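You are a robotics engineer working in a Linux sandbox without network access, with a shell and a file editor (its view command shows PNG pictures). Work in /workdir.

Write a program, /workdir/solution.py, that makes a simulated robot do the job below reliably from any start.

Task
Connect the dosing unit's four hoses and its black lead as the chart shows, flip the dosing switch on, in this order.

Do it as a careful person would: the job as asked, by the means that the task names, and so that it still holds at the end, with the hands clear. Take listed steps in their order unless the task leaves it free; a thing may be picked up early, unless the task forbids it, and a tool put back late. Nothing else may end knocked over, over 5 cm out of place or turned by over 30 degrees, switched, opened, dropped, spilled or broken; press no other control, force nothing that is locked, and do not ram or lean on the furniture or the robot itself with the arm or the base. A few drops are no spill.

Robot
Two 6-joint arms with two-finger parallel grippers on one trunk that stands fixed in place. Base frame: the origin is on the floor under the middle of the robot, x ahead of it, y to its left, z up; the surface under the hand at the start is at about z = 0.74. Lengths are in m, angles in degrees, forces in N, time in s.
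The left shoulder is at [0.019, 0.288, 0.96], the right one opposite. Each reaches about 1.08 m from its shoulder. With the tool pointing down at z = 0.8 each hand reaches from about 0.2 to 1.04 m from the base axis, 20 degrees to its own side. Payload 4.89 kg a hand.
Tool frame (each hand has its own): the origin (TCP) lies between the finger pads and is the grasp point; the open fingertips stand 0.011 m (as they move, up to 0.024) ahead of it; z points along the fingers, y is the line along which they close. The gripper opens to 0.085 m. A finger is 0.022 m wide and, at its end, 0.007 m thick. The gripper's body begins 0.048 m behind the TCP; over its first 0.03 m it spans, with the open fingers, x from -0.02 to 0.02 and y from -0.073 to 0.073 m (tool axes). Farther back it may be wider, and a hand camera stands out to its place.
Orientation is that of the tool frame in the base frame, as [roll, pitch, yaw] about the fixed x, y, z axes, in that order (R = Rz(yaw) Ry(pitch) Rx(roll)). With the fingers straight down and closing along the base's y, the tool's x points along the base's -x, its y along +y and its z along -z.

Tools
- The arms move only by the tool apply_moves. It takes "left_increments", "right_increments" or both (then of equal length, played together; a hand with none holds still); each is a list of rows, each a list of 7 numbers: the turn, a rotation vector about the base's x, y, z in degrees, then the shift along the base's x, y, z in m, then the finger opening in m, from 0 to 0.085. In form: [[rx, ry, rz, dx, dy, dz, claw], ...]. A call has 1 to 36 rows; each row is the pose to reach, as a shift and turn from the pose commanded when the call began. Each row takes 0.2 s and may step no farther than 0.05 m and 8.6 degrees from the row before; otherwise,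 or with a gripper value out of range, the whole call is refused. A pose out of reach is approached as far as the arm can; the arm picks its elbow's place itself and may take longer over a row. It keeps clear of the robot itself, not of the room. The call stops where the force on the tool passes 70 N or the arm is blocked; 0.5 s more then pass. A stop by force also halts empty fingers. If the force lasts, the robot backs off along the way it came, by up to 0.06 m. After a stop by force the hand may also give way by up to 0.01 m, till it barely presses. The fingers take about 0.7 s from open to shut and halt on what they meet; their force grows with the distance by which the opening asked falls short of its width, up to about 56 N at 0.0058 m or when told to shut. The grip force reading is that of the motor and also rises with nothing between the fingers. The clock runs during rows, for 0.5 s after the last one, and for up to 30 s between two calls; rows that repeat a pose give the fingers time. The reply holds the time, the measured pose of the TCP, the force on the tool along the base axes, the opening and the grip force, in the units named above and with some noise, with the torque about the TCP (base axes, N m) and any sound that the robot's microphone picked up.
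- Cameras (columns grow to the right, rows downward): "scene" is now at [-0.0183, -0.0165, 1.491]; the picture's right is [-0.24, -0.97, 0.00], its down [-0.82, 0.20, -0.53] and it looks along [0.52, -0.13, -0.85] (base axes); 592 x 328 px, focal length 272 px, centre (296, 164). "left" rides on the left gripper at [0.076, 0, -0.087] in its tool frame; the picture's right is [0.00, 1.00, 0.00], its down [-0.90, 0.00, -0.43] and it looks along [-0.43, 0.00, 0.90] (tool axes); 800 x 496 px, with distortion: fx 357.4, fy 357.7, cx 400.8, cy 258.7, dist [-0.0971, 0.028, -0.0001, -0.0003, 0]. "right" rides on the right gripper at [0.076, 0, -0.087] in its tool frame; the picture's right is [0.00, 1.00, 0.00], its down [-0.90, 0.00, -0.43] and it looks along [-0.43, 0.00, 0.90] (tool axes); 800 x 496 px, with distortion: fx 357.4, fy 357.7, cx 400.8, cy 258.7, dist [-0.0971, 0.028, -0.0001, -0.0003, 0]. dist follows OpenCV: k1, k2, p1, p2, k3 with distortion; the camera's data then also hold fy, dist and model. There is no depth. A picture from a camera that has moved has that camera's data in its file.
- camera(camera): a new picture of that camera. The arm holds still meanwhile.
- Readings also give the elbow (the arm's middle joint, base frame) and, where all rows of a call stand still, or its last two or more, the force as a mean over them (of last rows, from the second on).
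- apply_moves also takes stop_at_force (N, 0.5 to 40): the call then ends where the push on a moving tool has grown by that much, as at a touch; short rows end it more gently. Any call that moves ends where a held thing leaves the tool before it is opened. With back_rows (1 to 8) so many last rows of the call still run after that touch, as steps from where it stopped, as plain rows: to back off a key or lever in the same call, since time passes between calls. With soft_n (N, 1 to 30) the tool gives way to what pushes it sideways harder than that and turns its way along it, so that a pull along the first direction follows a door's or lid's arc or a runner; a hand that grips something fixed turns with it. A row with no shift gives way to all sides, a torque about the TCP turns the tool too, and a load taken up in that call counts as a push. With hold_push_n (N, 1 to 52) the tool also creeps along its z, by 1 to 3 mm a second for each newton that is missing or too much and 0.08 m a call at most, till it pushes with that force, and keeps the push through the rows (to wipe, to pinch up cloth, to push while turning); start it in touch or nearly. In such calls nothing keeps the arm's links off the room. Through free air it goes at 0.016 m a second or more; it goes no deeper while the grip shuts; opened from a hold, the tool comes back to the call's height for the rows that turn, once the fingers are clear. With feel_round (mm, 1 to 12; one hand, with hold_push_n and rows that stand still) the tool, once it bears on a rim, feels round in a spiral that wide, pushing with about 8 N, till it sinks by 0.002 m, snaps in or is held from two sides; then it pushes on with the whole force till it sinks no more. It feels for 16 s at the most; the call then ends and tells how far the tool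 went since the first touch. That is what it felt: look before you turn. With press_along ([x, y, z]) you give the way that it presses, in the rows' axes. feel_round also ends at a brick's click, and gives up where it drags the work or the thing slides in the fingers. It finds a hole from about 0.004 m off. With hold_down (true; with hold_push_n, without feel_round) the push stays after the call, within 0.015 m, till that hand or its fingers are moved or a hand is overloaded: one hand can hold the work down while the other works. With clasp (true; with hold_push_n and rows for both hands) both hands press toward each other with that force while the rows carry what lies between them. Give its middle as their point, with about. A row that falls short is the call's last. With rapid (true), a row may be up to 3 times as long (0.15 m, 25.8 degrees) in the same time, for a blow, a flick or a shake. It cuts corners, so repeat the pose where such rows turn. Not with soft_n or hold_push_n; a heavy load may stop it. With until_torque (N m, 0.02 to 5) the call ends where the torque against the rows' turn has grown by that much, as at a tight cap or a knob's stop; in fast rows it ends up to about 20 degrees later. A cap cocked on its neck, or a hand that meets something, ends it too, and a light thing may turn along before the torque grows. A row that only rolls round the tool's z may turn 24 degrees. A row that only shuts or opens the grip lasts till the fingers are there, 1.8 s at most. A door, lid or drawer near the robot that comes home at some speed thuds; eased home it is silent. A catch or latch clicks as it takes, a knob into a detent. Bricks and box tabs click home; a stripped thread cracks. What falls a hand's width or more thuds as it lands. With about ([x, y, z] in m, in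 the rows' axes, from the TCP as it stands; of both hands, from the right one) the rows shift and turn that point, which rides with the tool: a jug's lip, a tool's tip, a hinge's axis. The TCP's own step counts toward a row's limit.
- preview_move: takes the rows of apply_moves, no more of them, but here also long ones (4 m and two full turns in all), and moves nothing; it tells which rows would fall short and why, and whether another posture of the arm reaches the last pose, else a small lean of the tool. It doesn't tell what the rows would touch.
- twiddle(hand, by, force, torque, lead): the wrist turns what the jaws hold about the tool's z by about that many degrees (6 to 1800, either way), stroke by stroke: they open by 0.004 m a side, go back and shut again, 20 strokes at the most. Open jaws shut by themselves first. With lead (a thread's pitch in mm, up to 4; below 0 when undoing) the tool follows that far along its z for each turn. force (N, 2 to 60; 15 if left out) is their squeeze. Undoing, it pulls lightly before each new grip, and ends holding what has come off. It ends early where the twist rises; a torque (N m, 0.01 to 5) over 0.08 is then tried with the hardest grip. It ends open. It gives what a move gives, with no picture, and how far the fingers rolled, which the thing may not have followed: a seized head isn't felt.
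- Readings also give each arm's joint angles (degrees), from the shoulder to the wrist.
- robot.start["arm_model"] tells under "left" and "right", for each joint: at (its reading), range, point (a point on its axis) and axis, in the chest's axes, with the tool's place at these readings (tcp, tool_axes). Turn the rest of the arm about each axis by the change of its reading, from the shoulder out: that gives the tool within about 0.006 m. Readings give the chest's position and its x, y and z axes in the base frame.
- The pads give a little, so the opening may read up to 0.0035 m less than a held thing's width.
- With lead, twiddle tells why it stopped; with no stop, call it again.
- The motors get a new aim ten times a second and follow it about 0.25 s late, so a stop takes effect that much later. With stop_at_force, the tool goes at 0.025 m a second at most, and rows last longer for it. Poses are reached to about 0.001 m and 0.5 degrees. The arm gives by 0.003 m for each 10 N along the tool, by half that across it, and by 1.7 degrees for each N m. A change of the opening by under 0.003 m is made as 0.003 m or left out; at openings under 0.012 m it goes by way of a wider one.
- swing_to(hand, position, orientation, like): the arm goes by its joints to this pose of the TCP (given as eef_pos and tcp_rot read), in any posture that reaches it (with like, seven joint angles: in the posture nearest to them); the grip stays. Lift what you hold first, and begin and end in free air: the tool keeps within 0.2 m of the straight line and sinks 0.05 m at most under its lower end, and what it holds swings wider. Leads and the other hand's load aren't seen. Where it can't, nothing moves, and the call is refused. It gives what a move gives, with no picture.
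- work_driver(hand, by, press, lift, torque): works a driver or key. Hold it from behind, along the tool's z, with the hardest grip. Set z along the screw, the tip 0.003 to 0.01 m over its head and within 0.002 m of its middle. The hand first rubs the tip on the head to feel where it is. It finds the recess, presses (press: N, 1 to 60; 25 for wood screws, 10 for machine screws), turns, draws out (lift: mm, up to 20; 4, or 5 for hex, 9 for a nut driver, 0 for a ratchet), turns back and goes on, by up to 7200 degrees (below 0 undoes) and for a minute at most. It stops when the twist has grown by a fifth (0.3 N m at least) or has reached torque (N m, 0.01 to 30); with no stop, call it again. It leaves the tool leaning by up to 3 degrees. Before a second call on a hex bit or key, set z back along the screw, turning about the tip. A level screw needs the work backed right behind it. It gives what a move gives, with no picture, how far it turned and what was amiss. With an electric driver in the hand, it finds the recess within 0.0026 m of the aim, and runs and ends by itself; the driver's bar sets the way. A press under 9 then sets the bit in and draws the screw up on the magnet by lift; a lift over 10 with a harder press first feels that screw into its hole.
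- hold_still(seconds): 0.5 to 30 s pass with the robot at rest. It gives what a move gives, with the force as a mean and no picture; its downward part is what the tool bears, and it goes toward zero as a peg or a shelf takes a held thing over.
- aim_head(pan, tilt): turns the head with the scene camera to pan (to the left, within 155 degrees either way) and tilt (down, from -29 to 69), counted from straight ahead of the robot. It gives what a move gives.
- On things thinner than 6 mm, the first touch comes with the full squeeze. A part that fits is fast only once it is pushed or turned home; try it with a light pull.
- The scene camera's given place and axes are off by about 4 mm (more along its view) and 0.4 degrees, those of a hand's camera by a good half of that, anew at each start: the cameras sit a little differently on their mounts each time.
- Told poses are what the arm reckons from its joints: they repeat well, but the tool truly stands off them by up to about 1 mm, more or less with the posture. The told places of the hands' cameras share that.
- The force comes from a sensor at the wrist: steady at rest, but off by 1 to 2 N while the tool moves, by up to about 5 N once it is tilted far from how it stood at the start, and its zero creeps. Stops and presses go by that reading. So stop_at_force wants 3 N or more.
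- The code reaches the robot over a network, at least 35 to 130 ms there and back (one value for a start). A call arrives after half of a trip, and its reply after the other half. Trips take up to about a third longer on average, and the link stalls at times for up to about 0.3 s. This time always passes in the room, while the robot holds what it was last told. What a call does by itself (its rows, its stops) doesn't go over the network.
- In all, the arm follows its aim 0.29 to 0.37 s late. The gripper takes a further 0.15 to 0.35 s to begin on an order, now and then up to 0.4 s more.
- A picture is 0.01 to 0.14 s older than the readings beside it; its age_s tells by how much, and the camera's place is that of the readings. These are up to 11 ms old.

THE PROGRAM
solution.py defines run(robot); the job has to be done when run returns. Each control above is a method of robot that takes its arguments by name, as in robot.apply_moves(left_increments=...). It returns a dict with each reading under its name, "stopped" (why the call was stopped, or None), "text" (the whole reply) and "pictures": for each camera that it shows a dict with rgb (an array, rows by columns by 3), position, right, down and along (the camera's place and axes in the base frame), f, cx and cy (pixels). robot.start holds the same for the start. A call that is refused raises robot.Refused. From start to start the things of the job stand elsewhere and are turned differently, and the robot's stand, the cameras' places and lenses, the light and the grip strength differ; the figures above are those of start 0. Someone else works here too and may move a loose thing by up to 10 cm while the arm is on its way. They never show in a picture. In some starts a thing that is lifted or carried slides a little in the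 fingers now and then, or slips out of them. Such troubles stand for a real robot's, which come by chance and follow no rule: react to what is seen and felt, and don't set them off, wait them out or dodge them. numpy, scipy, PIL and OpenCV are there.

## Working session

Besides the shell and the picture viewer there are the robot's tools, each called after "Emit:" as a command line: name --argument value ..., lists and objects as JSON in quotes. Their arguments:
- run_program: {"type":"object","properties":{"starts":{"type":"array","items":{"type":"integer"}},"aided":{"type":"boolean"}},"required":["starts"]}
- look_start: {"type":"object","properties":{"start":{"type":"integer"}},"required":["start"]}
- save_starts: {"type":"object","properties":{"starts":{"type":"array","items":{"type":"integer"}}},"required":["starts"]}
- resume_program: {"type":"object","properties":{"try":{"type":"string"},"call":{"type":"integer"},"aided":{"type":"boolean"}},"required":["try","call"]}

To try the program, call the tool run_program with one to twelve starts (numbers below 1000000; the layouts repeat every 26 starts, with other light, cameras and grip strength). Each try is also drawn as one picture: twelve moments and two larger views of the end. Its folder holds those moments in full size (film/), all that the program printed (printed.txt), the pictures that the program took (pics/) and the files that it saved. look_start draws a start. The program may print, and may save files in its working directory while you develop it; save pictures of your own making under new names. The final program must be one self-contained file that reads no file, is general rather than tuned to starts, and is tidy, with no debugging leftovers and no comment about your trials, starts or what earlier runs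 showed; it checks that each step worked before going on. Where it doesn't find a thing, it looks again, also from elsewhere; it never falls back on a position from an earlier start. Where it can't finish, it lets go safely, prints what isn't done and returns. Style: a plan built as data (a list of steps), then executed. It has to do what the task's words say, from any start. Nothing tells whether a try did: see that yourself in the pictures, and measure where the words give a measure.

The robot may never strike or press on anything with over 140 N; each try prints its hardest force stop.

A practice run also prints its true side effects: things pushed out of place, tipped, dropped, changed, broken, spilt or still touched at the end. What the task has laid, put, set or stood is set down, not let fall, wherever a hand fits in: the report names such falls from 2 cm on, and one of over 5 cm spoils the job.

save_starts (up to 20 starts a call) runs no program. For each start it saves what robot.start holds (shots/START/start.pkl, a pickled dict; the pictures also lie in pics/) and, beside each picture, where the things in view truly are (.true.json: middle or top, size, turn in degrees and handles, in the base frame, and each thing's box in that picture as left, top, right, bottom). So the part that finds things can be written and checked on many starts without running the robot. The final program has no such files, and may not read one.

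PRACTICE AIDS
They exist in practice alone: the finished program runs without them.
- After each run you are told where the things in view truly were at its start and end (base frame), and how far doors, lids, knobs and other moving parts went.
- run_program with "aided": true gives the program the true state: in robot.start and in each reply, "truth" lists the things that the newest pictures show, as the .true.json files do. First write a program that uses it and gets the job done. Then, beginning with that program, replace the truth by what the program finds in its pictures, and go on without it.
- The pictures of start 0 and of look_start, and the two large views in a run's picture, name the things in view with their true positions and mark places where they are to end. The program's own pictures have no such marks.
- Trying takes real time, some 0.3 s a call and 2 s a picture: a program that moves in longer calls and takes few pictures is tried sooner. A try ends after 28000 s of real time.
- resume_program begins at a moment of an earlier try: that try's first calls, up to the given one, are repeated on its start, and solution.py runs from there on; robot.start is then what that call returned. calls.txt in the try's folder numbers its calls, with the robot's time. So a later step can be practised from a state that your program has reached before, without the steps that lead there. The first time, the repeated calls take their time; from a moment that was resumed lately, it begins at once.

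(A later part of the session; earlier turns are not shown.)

```bash
cd /workdir && cat src/[a-y]_*.py > solution.py; python3 -m py_compile solution.py; wc -l solution.py; awk 'length > 110' solution.py; cp solution.py final_049.py; sed -n '/^class Pinch/,/    def drag/p' solution.py
```

```text
1458 solution.py
class Pinch:
    """A way to take a hose for dragging it: by an end's body, or by the tube so far behind that."""
    hose: Hose
    point: np.ndarray
    axis: np.ndarray
    behind: float
    tilt: float = 0.0
    cost: float = 0.0

    @property
    def radius(self):
        return TUBE_RADIUS[self.hose.colour] if self.behind else BODY_RADIUS

    @property
    def pose(self):
        return touching(self.point, (yaw_of(self.axis) + 20) % 180 - 20, self.tilt)

    @property
    def is_raised(self):
        """Whether the end holds this place so high that fingers which stand on another tube reach it."""
        return self.behind < 0.045

    def room(self, obstacles):
        """The width that these discs leave free for the fingers beside the hose."""
        offsets, radii = obstacles[:, :2] - self.point[:2], obstacles[:, 2]
        gaps = np.hypot(np.maximum(abs(offsets @ self.axis[:2]) - FINGER_WIDTH / 2, 0),
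                        np.maximum(abs(offsets @ np.cross(Z, self.axis)[:2]) - self.radius, 0)) - radii
        harmless = self.is_raised & (radii <= max(TUBE_RADIUS.values()))
        return np.min(np.where(harmless, np.maximum(gaps, 0.008), gaps), initial=1)


class Sorter:
    """The left hand's work: it drags the hoses apart to the left and fetches them back singly."""

    PARK_FROM = 0.55                           # the y at which the lanes begin
    SLACK = 0.004                              # between a finger and what it is to take
    LONGEST_LEAD = 0.17                        # a hose folds if more of it is pushed ahead of the fingers
    RAKE_COST, COVER_COST, TIDY_GAIN = 0.6, 1.0, 0.8
    ROUNDS = 36

    def __init__(self, arms, bench):
        self.arms, self.bench = arms, bench
        self.tried = []

    def in_the_way(self):
        return [hose for hose in self.bench.hoses if hose.path[:, 1].mean() < self.PARK_FROM + 0.07]

    def is_untidy(self, hose):
        """Whether a parked hose sticks out of its lane or lies across the others, which it may snag."""
        return hose.path[:, 1].min() < self.PARK_FROM or np.ptp(hose.path[:, 0]) > 0.16

    def stale(self, point):
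        """The cost of trying again where the fingers have been before."""
        return 0.25 * sum(np.linalg.norm((point - other)[:2]) < 0.012 for other in self.tried)

    def pinches(self, hose, side):
        """The ways to take a hose at or near its end on that side, each with its cost."""
        end, path = hose.ends[side], hose.path[::-SIDE[side]]
        places = [(end.centre, end.axis, 0.0)] if end else []
        pace = np.linalg.norm(path[1] - path[0])
        places += [(path[k], unit(path[k - 2] - path[k + 2]), COLLAR_END + k * pace)
                   for k in range(3, min(44, len(path) - 2), 2)]
        obstacles = self.bench.obstacles(hose)
        for point, axis, behind in places:
            tilts = (0, 12, -12) if behind else (0, 12, -12, TILT, -TILT)
            ways = [Pinch(hose, point, axis, behind, tilt) for tilt in tilts]
            pinch = next((way for way in ways if self.bench.has_room('left', way.pose)), None)
            if pinch:
                squeeze = max(self.SLACK + 0.012 - pinch.room(obstacles), 0)
                folding = max(behind - self.LONGEST_LEAD, 0)
                pinch.cost = 2.5 * behind + 20 * folding + 3000 * squeeze ** 2 + self.stale(point)
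                yield pinch

    def take(self, pinch):
        """Take the hose. Gives the seat: the place of the pinched point in tool axes.

        Fingers that land on another tube, too high for their own, push it aside for the next time.
        """
        arms, colour = self.arms, pinch.hose.colour
        self.tried.append(pinch.point)
        arms.opening['left'] = AJAR
        arms.travel({'left': pinch.pose.shifted(0.06 * Z)})
        view = arms.look('left')
        if pinch.behind:
            pinch.point, pinch.axis, clarity = fit_tube(view, colour, pinch.point, pinch.axis)
            if clarity < 0.3:
                raise Trouble(f'a {colour} hose is no longer where it lay')
        else:
            end = find_end(view, End(colour, pinch.point, pinch.axis))
            pinch.point, pinch.axis = end.centre, end.axis
        arms.opening['left'] = 2 * (pinch.radius + self.SLACK)
        arms.lower({'left': pinch.pose}, tolerance=0.0075)
        landed = arms.pose('left')
        if landed.position[2] > pinch.pose.position[2] + 0.003 and not pinch.is_raised:
            arms.opening['left'] = 0.05
            arms.follow({'left': [landed.shifted(-0.003 * Z)]})
            raise Trouble(f'another hose lies close beside the {colour} one')
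        arms.close(['left'], 2 * pinch.radius)
        return arms.pose('left').to_tool(pinch.point)

    def drag(self, pinch, route, yaw):
```

Emit:
run_program --starts '[124,125,126,127,128,129,130,131,132,133,134,135]'

```text
start 124: the program ran to its end; ended at 1063 s after 535 calls; force stops 0; side effects: none; picture: runs/049_start124/film.png
truly, at the start (base frame, m): red hose middle [0.451, 0.003, 0.747]; red coupling middle [0.492, 0.23, 0.749], turned -30.0 degrees; red coupling middle [0.457, -0.229, 0.748], turned -172.0 degrees; blue hose middle [0.385, 0.093, 0.744]; blue coupling middle [0.419, 0.324, 0.748], turned -10.0 degrees; blue coupling middle [0.352, -0.138, 0.748], turned -8.0 degrees; red hose middle [0.311, 0.005, 0.744]; red coupling middle [0.31, 0.238, 0.748], turned 1.0 degrees; red coupling middle [0.312, -0.229, 0.748], turned 180.0 degrees; blue hose middle [0.446, 0.027, 0.744]; blue coupling middle [0.475, 0.257, 0.748], turned 178.0 degrees; blue coupling middle [0.38, -0.196, 0.748], turned 156.0 degrees; black lead middle [0.286, -0.098, 0.744]; black plug middle [0.278, 0.144, 0.748], turned -178.0 degrees; black plug middle [0.293, -0.339, 0.748], turned 2.0 degrees; dosing switch middle [0.566, -0.114, 0.857], turned to 0.0 degrees (shut 0.0, open 90.0)
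truly, at the end (base frame, m): red hose middle [0.379, 0.2, 0.763]; red coupling middle [0.494, 0.295, 0.785], turned -79.0 degrees; red coupling middle [0.493, 0.095, 0.785], turned -98.0 degrees; blue hose middle [0.38, -0.159, 0.761]; blue coupling middle [0.493, -0.058, 0.785], turned -86.0 degrees; blue coupling middle [0.493, -0.26, 0.785], turned -92.0 degrees; red hose middle [0.386, -0.082, 0.761]; red coupling middle [0.493, 0.047, 0.785], turned -87.0 degrees; red coupling middle [0.493, -0.205, 0.784], turned -100.0 degrees; blue hose middle [0.38, 0.096, 0.762]; blue coupling middle [0.494, 0.194, 0.784], turned -85.0 degrees; blue coupling middle [0.493, -0.01, 0.785], turned -93.0 degrees; black lead middle [0.378, -0.215, 0.763]; black plug middle [0.5, -0.114, 0.785], turned -87.0 degrees; black plug middle [0.501, -0.315, 0.785], turned -91.0 degrees; dosing switch middle [0.565, -0.113, 0.857], turned to 89.6 degrees (shut 0.0, open 90.0)
truly, parts that move: dosing switch turns from 0 (shut) to 90 (open) degrees: 0 at the start, 0 to 89.6 on the way, 89.6 at the end
Trying again, since a move ended early (stopped in row 6 (left hand): the held thing left the tool; the commanded pose is now the measured one).
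Trying again, since something is in the way of the left fingers.
Trying again, since something is in the way of the left fingers.
The hoses and the lead are connected and the dosing switch is on.

start 125: the program ran to its end; ended at 941 s after 474 calls; force stops 0; side effects: none; picture: runs/049_start125/film.png
truly, at the start (base frame, m): red hose middle [0.468, 0.067, 0.744]; red coupling middle [0.452, 0.3, 0.748], turned 4.0 degrees; red coupling middle [0.482, -0.166, 0.748], turned -177.0 degrees; blue hose middle [0.392, 0.174, 0.744]; blue coupling middle [0.443, 0.401, 0.748], turned 171.0 degrees; blue coupling middle [0.311, -0.044, 0.749], turned -1.0 degrees; red hose middle [0.338, -0.007, 0.748]; red coupling middle [0.32, 0.226, 0.749], turned 3.0 degrees; red coupling middle [0.332, -0.239, 0.748], turned 178.0 degrees; blue hose middle [0.368, -0.068, 0.749]; blue coupling middle [0.274, 0.135, 0.757], turned 40.0 degrees; blue coupling middle [0.364, -0.293, 0.749], turned 167.0 degrees; black lead middle [0.278, -0.07, 0.744]; black plug middle [0.281, 0.172, 0.749], turned 172.0 degrees; black plug middle [0.273, -0.312, 0.748], turned -1.0 degrees; dosing switch middle [0.566, -0.114, 0.857], turned to 0.0 degrees (shut 0.0, open 90.0)
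truly, at the end (base frame, m): red hose middle [0.379, 0.19, 0.771]; red coupling middle [0.494, 0.295, 0.785], turned 95.0 degrees; red coupling middle [0.493, 0.095, 0.785], turned 89.0 degrees; blue hose middle [0.38, -0.158, 0.763]; blue coupling middle [0.493, -0.058, 0.785], turned 89.0 degrees; blue coupling middle [0.493, -0.26, 0.785], turned -91.0 degrees; red hose middle [0.388, -0.077, 0.766]; red coupling middle [0.493, 0.047, 0.785], turned 92.0 degrees; red coupling middle [0.493, -0.205, 0.785], turned 89.0 degrees; blue hose middle [0.38, 0.095, 0.766]; blue coupling middle [0.494, 0.194, 0.785], turned -90.0 degrees; blue coupling middle [0.493, -0.01, 0.785], turned -91.0 degrees; black lead middle [0.38, -0.215, 0.765]; black plug middle [0.501, -0.114, 0.785], turned -28.0 degrees; black plug middle [0.501, -0.315, 0.785], turned 89.0 degrees; dosing switch middle [0.565, -0.113, 0.857], turned to 90.0 degrees (shut 0.0, open 90.0)
truly, parts that move: dosing switch turns from 0 (shut) to 90 (open) degrees: 0 at the start, 0 to 90 on the way, 90 at the end
The hoses and the lead are connected and the dosing switch is on.

start 126: the program ran to its end; ended at 858 s after 495 calls; force stops 0; side effects: none; picture: runs/049_start126/film.png
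truly, at the start (base frame, m): red hose middle [0.464, 0.082, 0.744]; red coupling middle [0.473, 0.315, 0.748], turned 1.0 degrees; red coupling middle [0.453, -0.151, 0.748], turned 177.0 degrees; blue hose middle [0.34, 0.081, 0.746]; blue coupling middle [0.285, 0.308, 0.748], turned -168.0 degrees; blue coupling middle [0.417, -0.139, 0.749], turned 16.0 degrees; red hose middle [0.38, -0.005, 0.744]; red coupling middle [0.4, 0.226, 0.748], turned 8.0 degrees; red coupling middle [0.316, -0.228, 0.748], turned 157.0 degrees; blue hose middle [0.439, -0.087, 0.745]; blue coupling middle [0.47, 0.144, 0.753], turned 160.0 degrees; blue coupling middle [0.412, -0.319, 0.748], turned -8.0 degrees; black lead middle [0.274, -0.061, 0.744]; black plug middle [0.259, 0.18, 0.748], turned -177.0 degrees; black plug middle [0.288, -0.302, 0.748], turned 4.0 degrees; dosing switch middle [0.566, -0.114, 0.857], turned to 0.0 degrees (shut 0.0, open 90.0)
truly, at the end (base frame, m): red hose middle [0.379, 0.201, 0.764]; red coupling middle [0.494, 0.295, 0.784], turned -32.0 degrees; red coupling middle [0.493, 0.095, 0.785], turned -91.0 degrees; blue hose middle [0.381, -0.16, 0.762]; blue coupling middle [0.493, -0.058, 0.785], turned 48.0 degrees; blue coupling middle [0.493, -0.26, 0.785], turned 100.0 degrees; red hose middle [0.386, -0.082, 0.762]; red coupling middle [0.493, 0.047, 0.785], turned -88.0 degrees; red coupling middle [0.493, -0.205, 0.785], turned -91.0 degrees; blue hose middle [0.38, 0.097, 0.762]; blue coupling middle [0.494, 0.194, 0.784], turned 81.0 degrees; blue coupling middle [0.493, -0.01, 0.784], turned -98.0 degrees; black lead middle [0.379, -0.215, 0.762]; black plug middle [0.501, -0.114, 0.785], turned -88.0 degrees; black plug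 middle [0.501, -0.315, 0.785], turned -93.0 degrees; dosing switch middle [0.565, -0.113, 0.857], turned to 90.0 degrees (shut 0.0, open 90.0)
truly, parts that move: dosing switch turns from 0 (shut) to 90 (open) degrees: 0 at the start, 0 to 90 on the way, 90 at the end
The hoses and the lead are connected and the dosing switch is on.

start 127: the program ran to its end; ended at 909 s after 489 calls; force stops 0; side effects: none; picture: runs/049_start127/film.png
truly, at the start (base frame, m): red hose middle [0.491, 0.029, 0.745]; red coupling middle [0.508, 0.262, 0.748], turned 176.0 degrees; red coupling middle [0.466, -0.202, 0.749], turned -21.0 degrees; blue hose middle [0.412, 0.059, 0.744]; blue coupling middle [0.397, 0.292, 0.748], turned 4.0 degrees; blue coupling middle [0.425, -0.174, 0.748], turned 11.0 degrees; red hose middle [0.356, -0.011, 0.744]; red coupling middle [0.36, 0.222, 0.748], turned -1.0 degrees; red coupling middle [0.352, -0.245, 0.748], turned 178.0 degrees; blue hose middle [0.477, -0.15, 0.744]; blue coupling middle [0.446, 0.081, 0.748], turned 9.0 degrees; blue coupling middle [0.507, -0.382, 0.748], turned -174.0 degrees; black lead middle [0.31, -0.073, 0.744]; black plug middle [0.309, 0.168, 0.748], turned -180.0 degrees; black plug middle [0.311, -0.315, 0.748], turned 0.0 degrees; dosing switch middle [0.616, -0.164, 0.857], turned to 0.0 degrees (shut 0.0, open 90.0)
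truly, at the end (base frame, m): red hose middle [0.429, 0.152, 0.764]; red coupling middle [0.544, 0.245, 0.784], turned -73.0 degrees; red coupling middle [0.543, 0.046, 0.785], turned -93.0 degrees; blue hose middle [0.43, -0.211, 0.762]; blue coupling middle [0.543, -0.108, 0.785], turned -85.0 degrees; blue coupling middle [0.543, -0.31, 0.784], turned 106.0 degrees; red hose middle [0.437, -0.129, 0.761]; red coupling middle [0.543, -0.003, 0.785], turned 23.0 degrees; red coupling middle [0.543, -0.255, 0.785], turned -92.0 degrees; blue hose middle [0.43, 0.048, 0.762]; blue coupling middle [0.544, 0.144, 0.784], turned 73.0 degrees; blue coupling middle [0.543, -0.059, 0.785], turned -92.0 degrees; black lead middle [0.429, -0.266, 0.762]; black plug middle [0.55, -0.164, 0.785], turned -88.0 degrees; black plug middle [0.552, -0.365, 0.785], turned -90.0 degrees; dosing switch middle [0.615, -0.163, 0.857], turned to 90.0 degrees (shut 0.0, open 90.0)
truly, parts that move: dosing switch turns from 0 (shut) to 90 (open) degrees: 0 at the start, 0 to 90 on the way, 90 at the end
Trying again, since a move ended early (stopped in row 7 (left hand): the held thing left the tool; the commanded pose is now the measured one).
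The hoses and the lead are connected and the dosing switch is on.

start 128: the program ran to its end; ended at 895 s after 501 calls; force stops 0; side effects: none; picture: runs/049_start128/film.png
truly, at the start (base frame, m): red hose middle [0.495, 0.088, 0.747]; red coupling middle [0.494, 0.321, 0.749], turned 179.0 degrees; red coupling middle [0.525, -0.143, 0.748], turned 9.0 degrees; blue hose middle [0.488, 0.17, 0.744]; blue coupling middle [0.416, 0.392, 0.748], turned 25.0 degrees; blue coupling middle [0.543, -0.057, 0.748], turned 13.0 degrees; red hose middle [0.362, 0.115, 0.744]; red coupling middle [0.333, 0.347, 0.748], turned 8.0 degrees; red coupling middle [0.393, -0.116, 0.748], turned -173.0 degrees; blue hose middle [0.482, -0.049, 0.744]; blue coupling middle [0.463, 0.183, 0.748], turned 6.0 degrees; blue coupling middle [0.506, -0.282, 0.748], turned -173.0 degrees; black lead middle [0.325, 0.011, 0.744]; black plug middle [0.324, 0.253, 0.748], turned -180.0 degrees; black plug middle [0.325, -0.23, 0.748], turned 0.0 degrees; dosing switch middle [0.616, -0.064, 0.857], turned to 0.0 degrees (shut 0.0, open 90.0)
truly, at the end (base frame, m): red hose middle [0.429, 0.25, 0.765]; red coupling middle [0.544, 0.346, 0.785], turned -88.0 degrees; red coupling middle [0.543, 0.145, 0.785], turned -88.0 degrees; blue hose middle [0.43, 0.14, 0.763]; blue coupling middle [0.544, 0.244, 0.784], turned -87.0 degrees; blue coupling middle [0.543, 0.04, 0.785], turned -96.0 degrees; red hose middle [0.436, -0.03, 0.761]; red coupling middle [0.543, 0.097, 0.784], turned -86.0 degrees; red coupling middle [0.543, -0.155, 0.785], turned -92.0 degrees; blue hose middle [0.429, -0.106, 0.763]; blue coupling middle [0.543, -0.008,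 0.785], turned -89.0 degrees; blue coupling middle [0.543, -0.21, 0.785], turned -91.0 degrees; black lead middle [0.428, -0.165, 0.764]; black plug middle [0.551, -0.064, 0.785], turned -87.0 degrees; black plug middle [0.55, -0.265, 0.785], turned -92.0 degrees; dosing switch middle [0.615, -0.063, 0.857], turned to 90.0 degrees (shut 0.0, open 90.0)
truly, parts that move: dosing switch turns from 0 (shut) to 90 (open) degrees: 0 at the start, 0 to 90 on the way, 90 at the end
Trying again, since a move ended early (stopped in row 4 (left hand): the held thing left the tool; the commanded pose is now the measured one).
The hoses and the lead are connected and the dosing switch is on.

start 129: the program ran to its end; ended at 916 s after 483 calls; force stops 0; side effects: none; picture: runs/049_start129/film.png
truly, at the start (base frame, m): red hose middle [0.507, 0.065, 0.744]; red coupling middle [0.518, 0.298, 0.748], turned -2.0 degrees; red coupling middle [0.495, -0.169, 0.748], turned 177.0 degrees; blue hose middle [0.379, 0.055, 0.747]; blue coupling middle [0.338, 0.286, 0.749], turned 7.0 degrees; blue coupling middle [0.412, -0.176, 0.749], turned -173.0 degrees; red hose middle [0.331, 0.024, 0.744]; red coupling middle [0.316, 0.257, 0.748], turned 4.0 degrees; red coupling middle [0.346, -0.209, 0.748], turned -177.0 degrees; blue hose middle [0.414, -0.057, 0.744]; blue coupling middle [0.451, 0.173, 0.748], turned -8.0 degrees; blue coupling middle [0.377, -0.288, 0.748], turned 171.0 degrees; black lead middle [0.304, -0.066, 0.744]; black plug middle [0.302, 0.176, 0.748], turned -180.0 degrees; black plug middle [0.305, -0.307, 0.748], turned 0.0 degrees; dosing switch middle [0.616, -0.114, 0.857], turned to 0.0 degrees (shut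 0.0, open 90.0)
truly, at the end (base frame, m): red hose middle [0.429, 0.198, 0.763]; red coupling middle [0.544, 0.295, 0.785], turned -88.0 degrees; red coupling middle [0.542, 0.095, 0.785], turned 108.0 degrees; blue hose middle [0.431, 0.09, 0.762]; blue coupling middle [0.544, 0.194, 0.785], turned -83.0 degrees; blue coupling middle [0.543, -0.01, 0.784], turned 110.0 degrees; red hose middle [0.436, -0.083, 0.761]; red coupling middle [0.543, 0.047, 0.785], turned -87.0 degrees; red coupling middle [0.543, -0.205, 0.785], turned -100.0 degrees; blue hose middle [0.429, -0.157, 0.761]; blue coupling middle [0.543, -0.058, 0.785], turned -85.0 degrees; blue coupling middle [0.543, -0.26, 0.784], turned 103.0 degrees; black lead middle [0.429, -0.215, 0.763]; black plug middle [0.551, -0.114, 0.785], turned -87.0 degrees; black plug middle [0.551, -0.315, 0.785], turned -93.0 degrees; dosing switch middle [0.615, -0.113, 0.857], turned to 90.0 degrees (shut 0.0, open 90.0)
truly, parts that move: dosing switch turns from 0 (shut) to 90 (open) degrees: 0 at the start, 0 to 90 on the way, 90 at the end
Trying again, since a move ended early (stopped in row 5 (left hand): the held thing left the tool; the commanded pose is now the measured one).
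The hoses and the lead are connected and the dosing switch is on.

start 130: the program ran to its end; ended at 844 s after 460 calls; force stops 0; side effects: none; picture: runs/049_start130/film.png
truly, at the start (base frame, m): red hose middle [0.405, -0.058, 0.747]; red coupling middle [0.475, 0.159, 0.749], turned 153.0 degrees; red coupling middle [0.416, -0.286, 0.748], turned 12.0 degrees; blue hose middle [0.418, -0.037, 0.744]; blue coupling middle [0.408, 0.196, 0.748], turned -1.0 degrees; blue coupling middle [0.442, -0.27, 0.748], turned 11.0 degrees; red hose middle [0.313, 0.043, 0.744]; red coupling middle [0.321, 0.276, 0.748], turned -1.0 degrees; red coupling middle [0.306, -0.191, 0.748], turned 178.0 degrees; blue hose middle [0.362, -0.17, 0.744]; blue coupling middle [0.386, 0.063, 0.748], turned -2.0 degrees; blue coupling middle [0.333, -0.402, 0.748], turned 173.0 degrees; black lead middle [0.274, -0.067, 0.744]; black plug middle [0.257, 0.174, 0.748], turned -176.0 degrees; black plug middle [0.289, -0.308, 0.748], turned 4.0 degrees; dosing switch middle [0.566, -0.164, 0.857], turned to 0.0 degrees (shut 0.0, open 90.0)
truly, at the end (base frame, m): red hose middle [0.379, 0.146, 0.769]; red coupling middle [0.494, 0.246, 0.785], turned 90.0 degrees; red coupling middle [0.493, 0.045, 0.785], turned 89.0 degrees; blue hose middle [0.381, 0.04, 0.761]; blue coupling middle [0.494, 0.145, 0.784], turned -76.0 degrees; blue coupling middle [0.493, -0.06, 0.784], turned 111.0 degrees; red hose middle [0.386, -0.132, 0.761]; red coupling middle [0.493, -0.003, 0.784], turned -85.0 degrees; red coupling middle [0.493, -0.255, 0.785], turned -96.0 degrees; blue hose middle [0.38, -0.206, 0.762]; blue coupling middle [0.493, -0.108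, 0.785], turned -89.0 degrees; blue coupling middle [0.494, -0.31, 0.785], turned -91.0 degrees; black lead middle [0.379, -0.265, 0.763]; black plug middle [0.501, -0.164, 0.785], turned -87.0 degrees; black plug middle [0.501, -0.365, 0.785], turned -92.0 degrees; dosing switch middle [0.565, -0.163, 0.857], turned to 89.9 degrees (shut 0.0, open 90.0)
truly, parts that move: dosing switch turns from 0 (shut) to 90 (open) degrees: 0 at the start, 0 to 89.9 on the way, 89.9 at the end
The hoses and the lead are connected and the dosing switch is on.

start 131: the program ran to its end; ended at 838 s after 453 calls; force stops 0; side effects: none; picture: runs/049_start131/film.png
truly, at the start (base frame, m): red hose middle [0.426, 0.083, 0.746]; red coupling middle [0.397, 0.314, 0.748], turned -173.0 degrees; red coupling middle [0.439, -0.15, 0.749], turned -78.0 degrees; blue hose middle [0.336, 0.066, 0.744]; blue coupling middle [0.318, 0.299, 0.748], turned 6.0 degrees; blue coupling middle [0.352, -0.167, 0.748], turned 12.0 degrees; red hose middle [0.295, -0.066, 0.746]; red coupling middle [0.23, 0.156, 0.749], turned 18.0 degrees; red coupling middle [0.308, -0.297, 0.748], turned 177.0 degrees; blue hose middle [0.432, -0.026, 0.744]; blue coupling middle [0.386, 0.203, 0.748], turned 13.0 degrees; blue coupling middle [0.48, -0.255, 0.748], turned -170.0 degrees; black lead middle [0.277, -0.09, 0.744]; black plug middle [0.29, 0.151, 0.748], turned 176.0 degrees; black plug middle [0.264, -0.331, 0.748], turned -3.0 degrees; dosing switch middle [0.566, -0.114, 0.857], turned to 0.0 degrees (shut 0.0, open 90.0)
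truly, at the end (base frame, m): red hose middle [0.379, 0.201, 0.764]; red coupling middle [0.494, 0.295, 0.784], turned -82.0 degrees; red coupling middle [0.493, 0.095, 0.785], turned -92.0 degrees; blue hose middle [0.38, -0.161, 0.761]; blue coupling middle [0.493, -0.058, 0.785], turned -88.0 degrees; blue coupling middle [0.493, -0.26, 0.784], turned -99.0 degrees; red hose middle [0.386, -0.082, 0.762]; red coupling middle [0.493, 0.047, 0.785], turned -88.0 degrees; red coupling middle [0.493, -0.205, 0.784], turned -97.0 degrees; blue hose middle [0.38, 0.094, 0.762]; blue coupling middle [0.494, 0.194, 0.785], turned -87.0 degrees; blue coupling middle [0.493, -0.01, 0.785], turned -95.0 degrees; black lead middle [0.379, -0.215, 0.763]; black plug middle [0.5, -0.114, 0.785], turned -89.0 degrees; black plug middle [0.501, -0.315, 0.785], turned -92.0 degrees; dosing switch middle [0.565, -0.113, 0.857], turned to 89.3 degrees (shut 0.0, open 90.0)
truly, parts that move: dosing switch turns from 0 (shut) to 90 (open) degrees: 0 at the start, 0 to 89.3 on the way, 89.3 at the end
The hoses and the lead are connected and the dosing switch is on.

start 132: the program ran to its end; ended at 790 s after 435 calls; force stops 0; side effects: none; picture: runs/049_start132/film.png
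truly, at the start (base frame, m): red hose middle [0.454, 0.062, 0.744]; red coupling middle [0.456, 0.295, 0.748], turned 0.0 degrees; red coupling middle [0.451, -0.172, 0.748], turned 179.0 degrees; blue hose middle [0.34, 0.079, 0.744]; blue coupling middle [0.343, 0.313, 0.748], turned 0.0 degrees; blue coupling middle [0.336, -0.154, 0.748], turned 8.0 degrees; red hose middle [0.315, 0.011, 0.744]; red coupling middle [0.304, 0.245, 0.748], turned 3.0 degrees; red coupling middle [0.327, -0.222, 0.748], turned -178.0 degrees; blue hose middle [0.368, -0.084, 0.744]; blue coupling middle [0.414, 0.145, 0.748], turned -11.0 degrees; blue coupling middle [0.323, -0.313, 0.748], turned 168.0 degrees; black lead middle [0.253, 0.026, 0.744]; black plug middle [0.249, 0.267, 0.748], turned -179.0 degrees; black plug middle [0.256, -0.216, 0.748], turned 1.0 degrees; dosing switch middle [0.566, -0.114, 0.857], turned to 0.0 degrees (shut 0.0, open 90.0)
truly, at the end (base frame, m): red hose middle [0.387, -0.083, 0.765]; red coupling middle [0.493, 0.047, 0.785], turned -92.0 degrees; red coupling middle [0.493, -0.205, 0.785], turned 87.0 degrees; blue hose middle [0.38, -0.16, 0.762]; blue coupling middle [0.493, -0.058, 0.785], turned -89.0 degrees; blue coupling middle [0.493, -0.26, 0.785], turned -91.0 degrees; red hose middle [0.379, 0.192, 0.765]; red coupling middle [0.494, 0.295, 0.785], turned -88.0 degrees; red coupling middle [0.493, 0.095, 0.785], turned -92.0 degrees; blue hose middle [0.38, 0.095, 0.764]; blue coupling middle [0.494, 0.194, 0.785], turned -78.0 degrees; blue coupling middle [0.493, -0.01, 0.785], turned -93.0 degrees; black lead middle [0.379, -0.215, 0.763]; black plug middle [0.501, -0.114, 0.785], turned -88.0 degrees; black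 plug middle [0.5, -0.315, 0.785], turned -91.0 degrees; dosing switch middle [0.565, -0.113, 0.857], turned to 89.2 degrees (shut 0.0, open 90.0)
truly, parts that move: dosing switch turns from 0 (shut) to 90 (open) degrees: 0 at the start, 0 to 89.2 on the way, 89.2 at the end
The hoses and the lead are connected and the dosing switch is on.

start 133: the program ran to its end; ended at 1063 s after 532 calls; force stops 0; side effects: none; picture: runs/049_start133/film.png
truly, at the start (base frame, m): red hose middle [0.46, 0.009, 0.744]; red coupling middle [0.462, 0.242, 0.748], turned 0.0 degrees; red coupling middle [0.458, -0.225, 0.748], turned 179.0 degrees; blue hose middle [0.433, 0.076, 0.744]; blue coupling middle [0.42, 0.31, 0.748], turned 3.0 degrees; blue coupling middle [0.442, -0.157, 0.748], turned 92.0 degrees; red hose middle [0.373, -0.006, 0.744]; red coupling middle [0.395, 0.226, 0.748], turned -6.0 degrees; red coupling middle [0.353, -0.239, 0.748], turned 174.0 degrees; blue hose middle [0.41, -0.127, 0.746]; blue coupling middle [0.489, 0.088, 0.749], turned 161.0 degrees; blue coupling middle [0.386, -0.357, 0.748], turned -1.0 degrees; black lead middle [0.266, 0.05, 0.744]; black plug middle [0.276, 0.292, 0.748], turned 177.0 degrees; black plug middle [0.255, -0.191, 0.748], turned -2.0 degrees; dosing switch middle [0.566, -0.114, 0.857], turned to 0.0 degrees (shut 0.0, open 90.0)
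truly, at the end (base frame, m): red hose middle [0.379, 0.2, 0.764]; red coupling middle [0.494, 0.296, 0.785], turned -89.0 degrees; red coupling middle [0.493, 0.095, 0.785], turned -94.0 degrees; blue hose middle [0.381, 0.091, 0.762]; blue coupling middle [0.494, 0.194, 0.784], turned 76.0 degrees; blue coupling middle [0.493, -0.01, 0.785], turned -163.0 degrees; red hose middle [0.386, -0.081, 0.761]; red coupling middle [0.493, 0.047, 0.785], turned -87.0 degrees; red coupling middle [0.493, -0.205, 0.785], turned -103.0 degrees; blue hose middle [0.38, -0.153, 0.762]; blue coupling middle [0.493, -0.058, 0.785], turned 72.0 degrees; blue coupling middle [0.493, -0.26, 0.785], turned -92.0 degrees; black lead middle [0.379, -0.216, 0.763]; black plug middle [0.501, -0.114, 0.785], turned -89.0 degrees; black plug middle [0.5, -0.315, 0.785], turned -91.0 degrees; dosing switch middle [0.565, -0.113, 0.857], turned to 89.5 degrees (shut 0.0, open 90.0)
truly, parts that move: dosing switch turns from 0 (shut) to 90 (open) degrees: 0 at the start, 0 to 89.5 on the way, 89.5 at the end
Trying again, since a move ended early (stopped in row 7 (left hand): the held thing left the tool; the commanded pose is now the measured one).
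Trying again, since something is in the way of the right fingers.
Trying again, since something is in the way of the left fingers.
Trying again, since a black hose is no longer where it lay.
The hoses and the lead are connected and the dosing switch is on.

start 134: the program ran to its end; ended at 882 s after 466 calls; force stops 0; side effects: none; picture: runs/049_start134/film.png
truly, at the start (base frame, m): red hose middle [0.451, 0.139, 0.744]; red coupling middle [0.458, 0.371, 0.748], turned -7.0 degrees; red coupling middle [0.46, -0.094, 0.748], turned -180.0 degrees; blue hose middle [0.438, 0.039, 0.746]; blue coupling middle [0.491, 0.261, 0.749], turned -48.0 degrees; blue coupling middle [0.474, -0.183, 0.748], turned -154.0 degrees; red hose middle [0.288, 0.066, 0.746]; red coupling middle [0.321, 0.298, 0.749], turned 174.0 degrees; red coupling middle [0.255, -0.165, 0.749], turned -12.0 degrees; blue hose middle [0.416, -0.121, 0.744]; blue coupling middle [0.412, 0.113, 0.748], turned 2.0 degrees; blue coupling middle [0.424, -0.355, 0.748], turned -178.0 degrees; black lead middle [0.285, -0.052, 0.744]; black plug middle [0.238, 0.184, 0.748], turned -173.0 degrees; black plug middle [0.331, -0.29, 0.748], turned 6.0 degrees; dosing switch middle [0.566, -0.114, 0.857], turned to 0.0 degrees (shut 0.0, open 90.0)
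truly, at the end (base frame, m): red hose middle [0.379, 0.202, 0.764]; red coupling middle [0.494, 0.295, 0.784], turned 75.0 degrees; red coupling middle [0.493, 0.095, 0.785], turned -91.0 degrees; blue hose middle [0.38, -0.16, 0.764]; blue coupling middle [0.493, -0.058, 0.785], turned 85.0 degrees; blue coupling middle [0.493, -0.26, 0.784], turned 109.0 degrees; red hose middle [0.387, -0.079, 0.765]; red coupling middle [0.493, 0.047, 0.785], turned 90.0 degrees; red coupling middle [0.493, -0.205, 0.785], turned 90.0 degrees; blue hose middle [0.38, 0.097, 0.763]; blue coupling middle [0.494, 0.194, 0.785], turned -81.0 degrees; blue coupling middle [0.493, -0.01, 0.785], turned -92.0 degrees; black lead middle [0.376, -0.213, 0.768]; black plug middle [0.501, -0.114, 0.785], turned -91.0 degrees; black plug middle [0.501, -0.315, 0.785], turned -90.0 degrees; dosing switch middle [0.565, -0.113, 0.857], turned to 90.0 degrees (shut 0.0, open 90.0)
truly, parts that move: dosing switch turns from 0 (shut) to 90 (open) degrees: 0 at the start, 0 to 90 on the way, 90 at the end
The hoses and the lead are connected and the dosing switch is on.

start 135: the program ran to its end; ended at 909 s after 498 calls; force stops 0; side effects: none; picture: runs/049_start135/film.png
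truly, at the start (base frame, m): red hose middle [0.519, 0.093, 0.744]; red coupling middle [0.521, 0.327, 0.748], turned 0.0 degrees; red coupling middle [0.517, -0.14, 0.748], turned 179.0 degrees; blue hose middle [0.414, 0.126, 0.744]; blue coupling middle [0.412, 0.359, 0.748], turned 1.0 degrees; blue coupling middle [0.415, -0.108, 0.748], turned 10.0 degrees; red hose middle [0.362, -0.034, 0.744]; red coupling middle [0.362, 0.2, 0.748], turned 1.0 degrees; red coupling middle [0.363, -0.267, 0.748], turned 180.0 degrees; blue hose middle [0.476, 0.0, 0.744]; blue coupling middle [0.443, 0.231, 0.748], turned 8.0 degrees; blue coupling middle [0.51, -0.231, 0.748], turned -172.0 degrees; black lead middle [0.318, -0.03, 0.744]; black plug middle [0.315, 0.212, 0.748], turned -179.0 degrees; black plug middle [0.321, -0.271, 0.748], turned 1.0 degrees; dosing switch middle [0.616, -0.064, 0.857], turned to 0.0 degrees (shut 0.0, open 90.0)
truly, at the end (base frame, m): red hose middle [0.429, 0.24, 0.77]; red coupling middle [0.544, 0.345, 0.785], turned 101.0 degrees; red coupling middle [0.543, 0.145, 0.785], turned 99.0 degrees; blue hose middle [0.43, -0.11, 0.761]; blue coupling middle [0.543, -0.008, 0.785], turned -85.0 degrees; blue coupling middle [0.543, -0.21, 0.785], turned -91.0 degrees; red hose middle [0.436, -0.029, 0.761]; red coupling middle [0.543, 0.097, 0.785], turned -88.0 degrees; red coupling middle [0.543, -0.155, 0.785], turned -93.0 degrees; blue hose middle [0.429, 0.145, 0.762]; blue coupling middle [0.543, 0.244, 0.784], turned -68.0 degrees; blue coupling middle [0.543, 0.04, 0.785], turned -96.0 degrees; black lead middle [0.429, -0.165, 0.764]; black plug middle [0.551, -0.064, 0.785], turned -84.0 degrees; black plug middle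 [0.551, -0.265, 0.785], turned -88.0 degrees; dosing switch middle [0.615, -0.063, 0.857], turned to 90.0 degrees (shut 0.0, open 90.0)
truly, parts that move: dosing switch turns from 0 (shut) to 90 (open) degrees: 0 at the start, 0 to 90 on the way, 90 at the end
Trying again, since a move ended early (stopped in row 5 (right hand): the held thing left the tool; the commanded pose is now the measured one).
The hoses and the lead are connected and the dosing switch is on.
```

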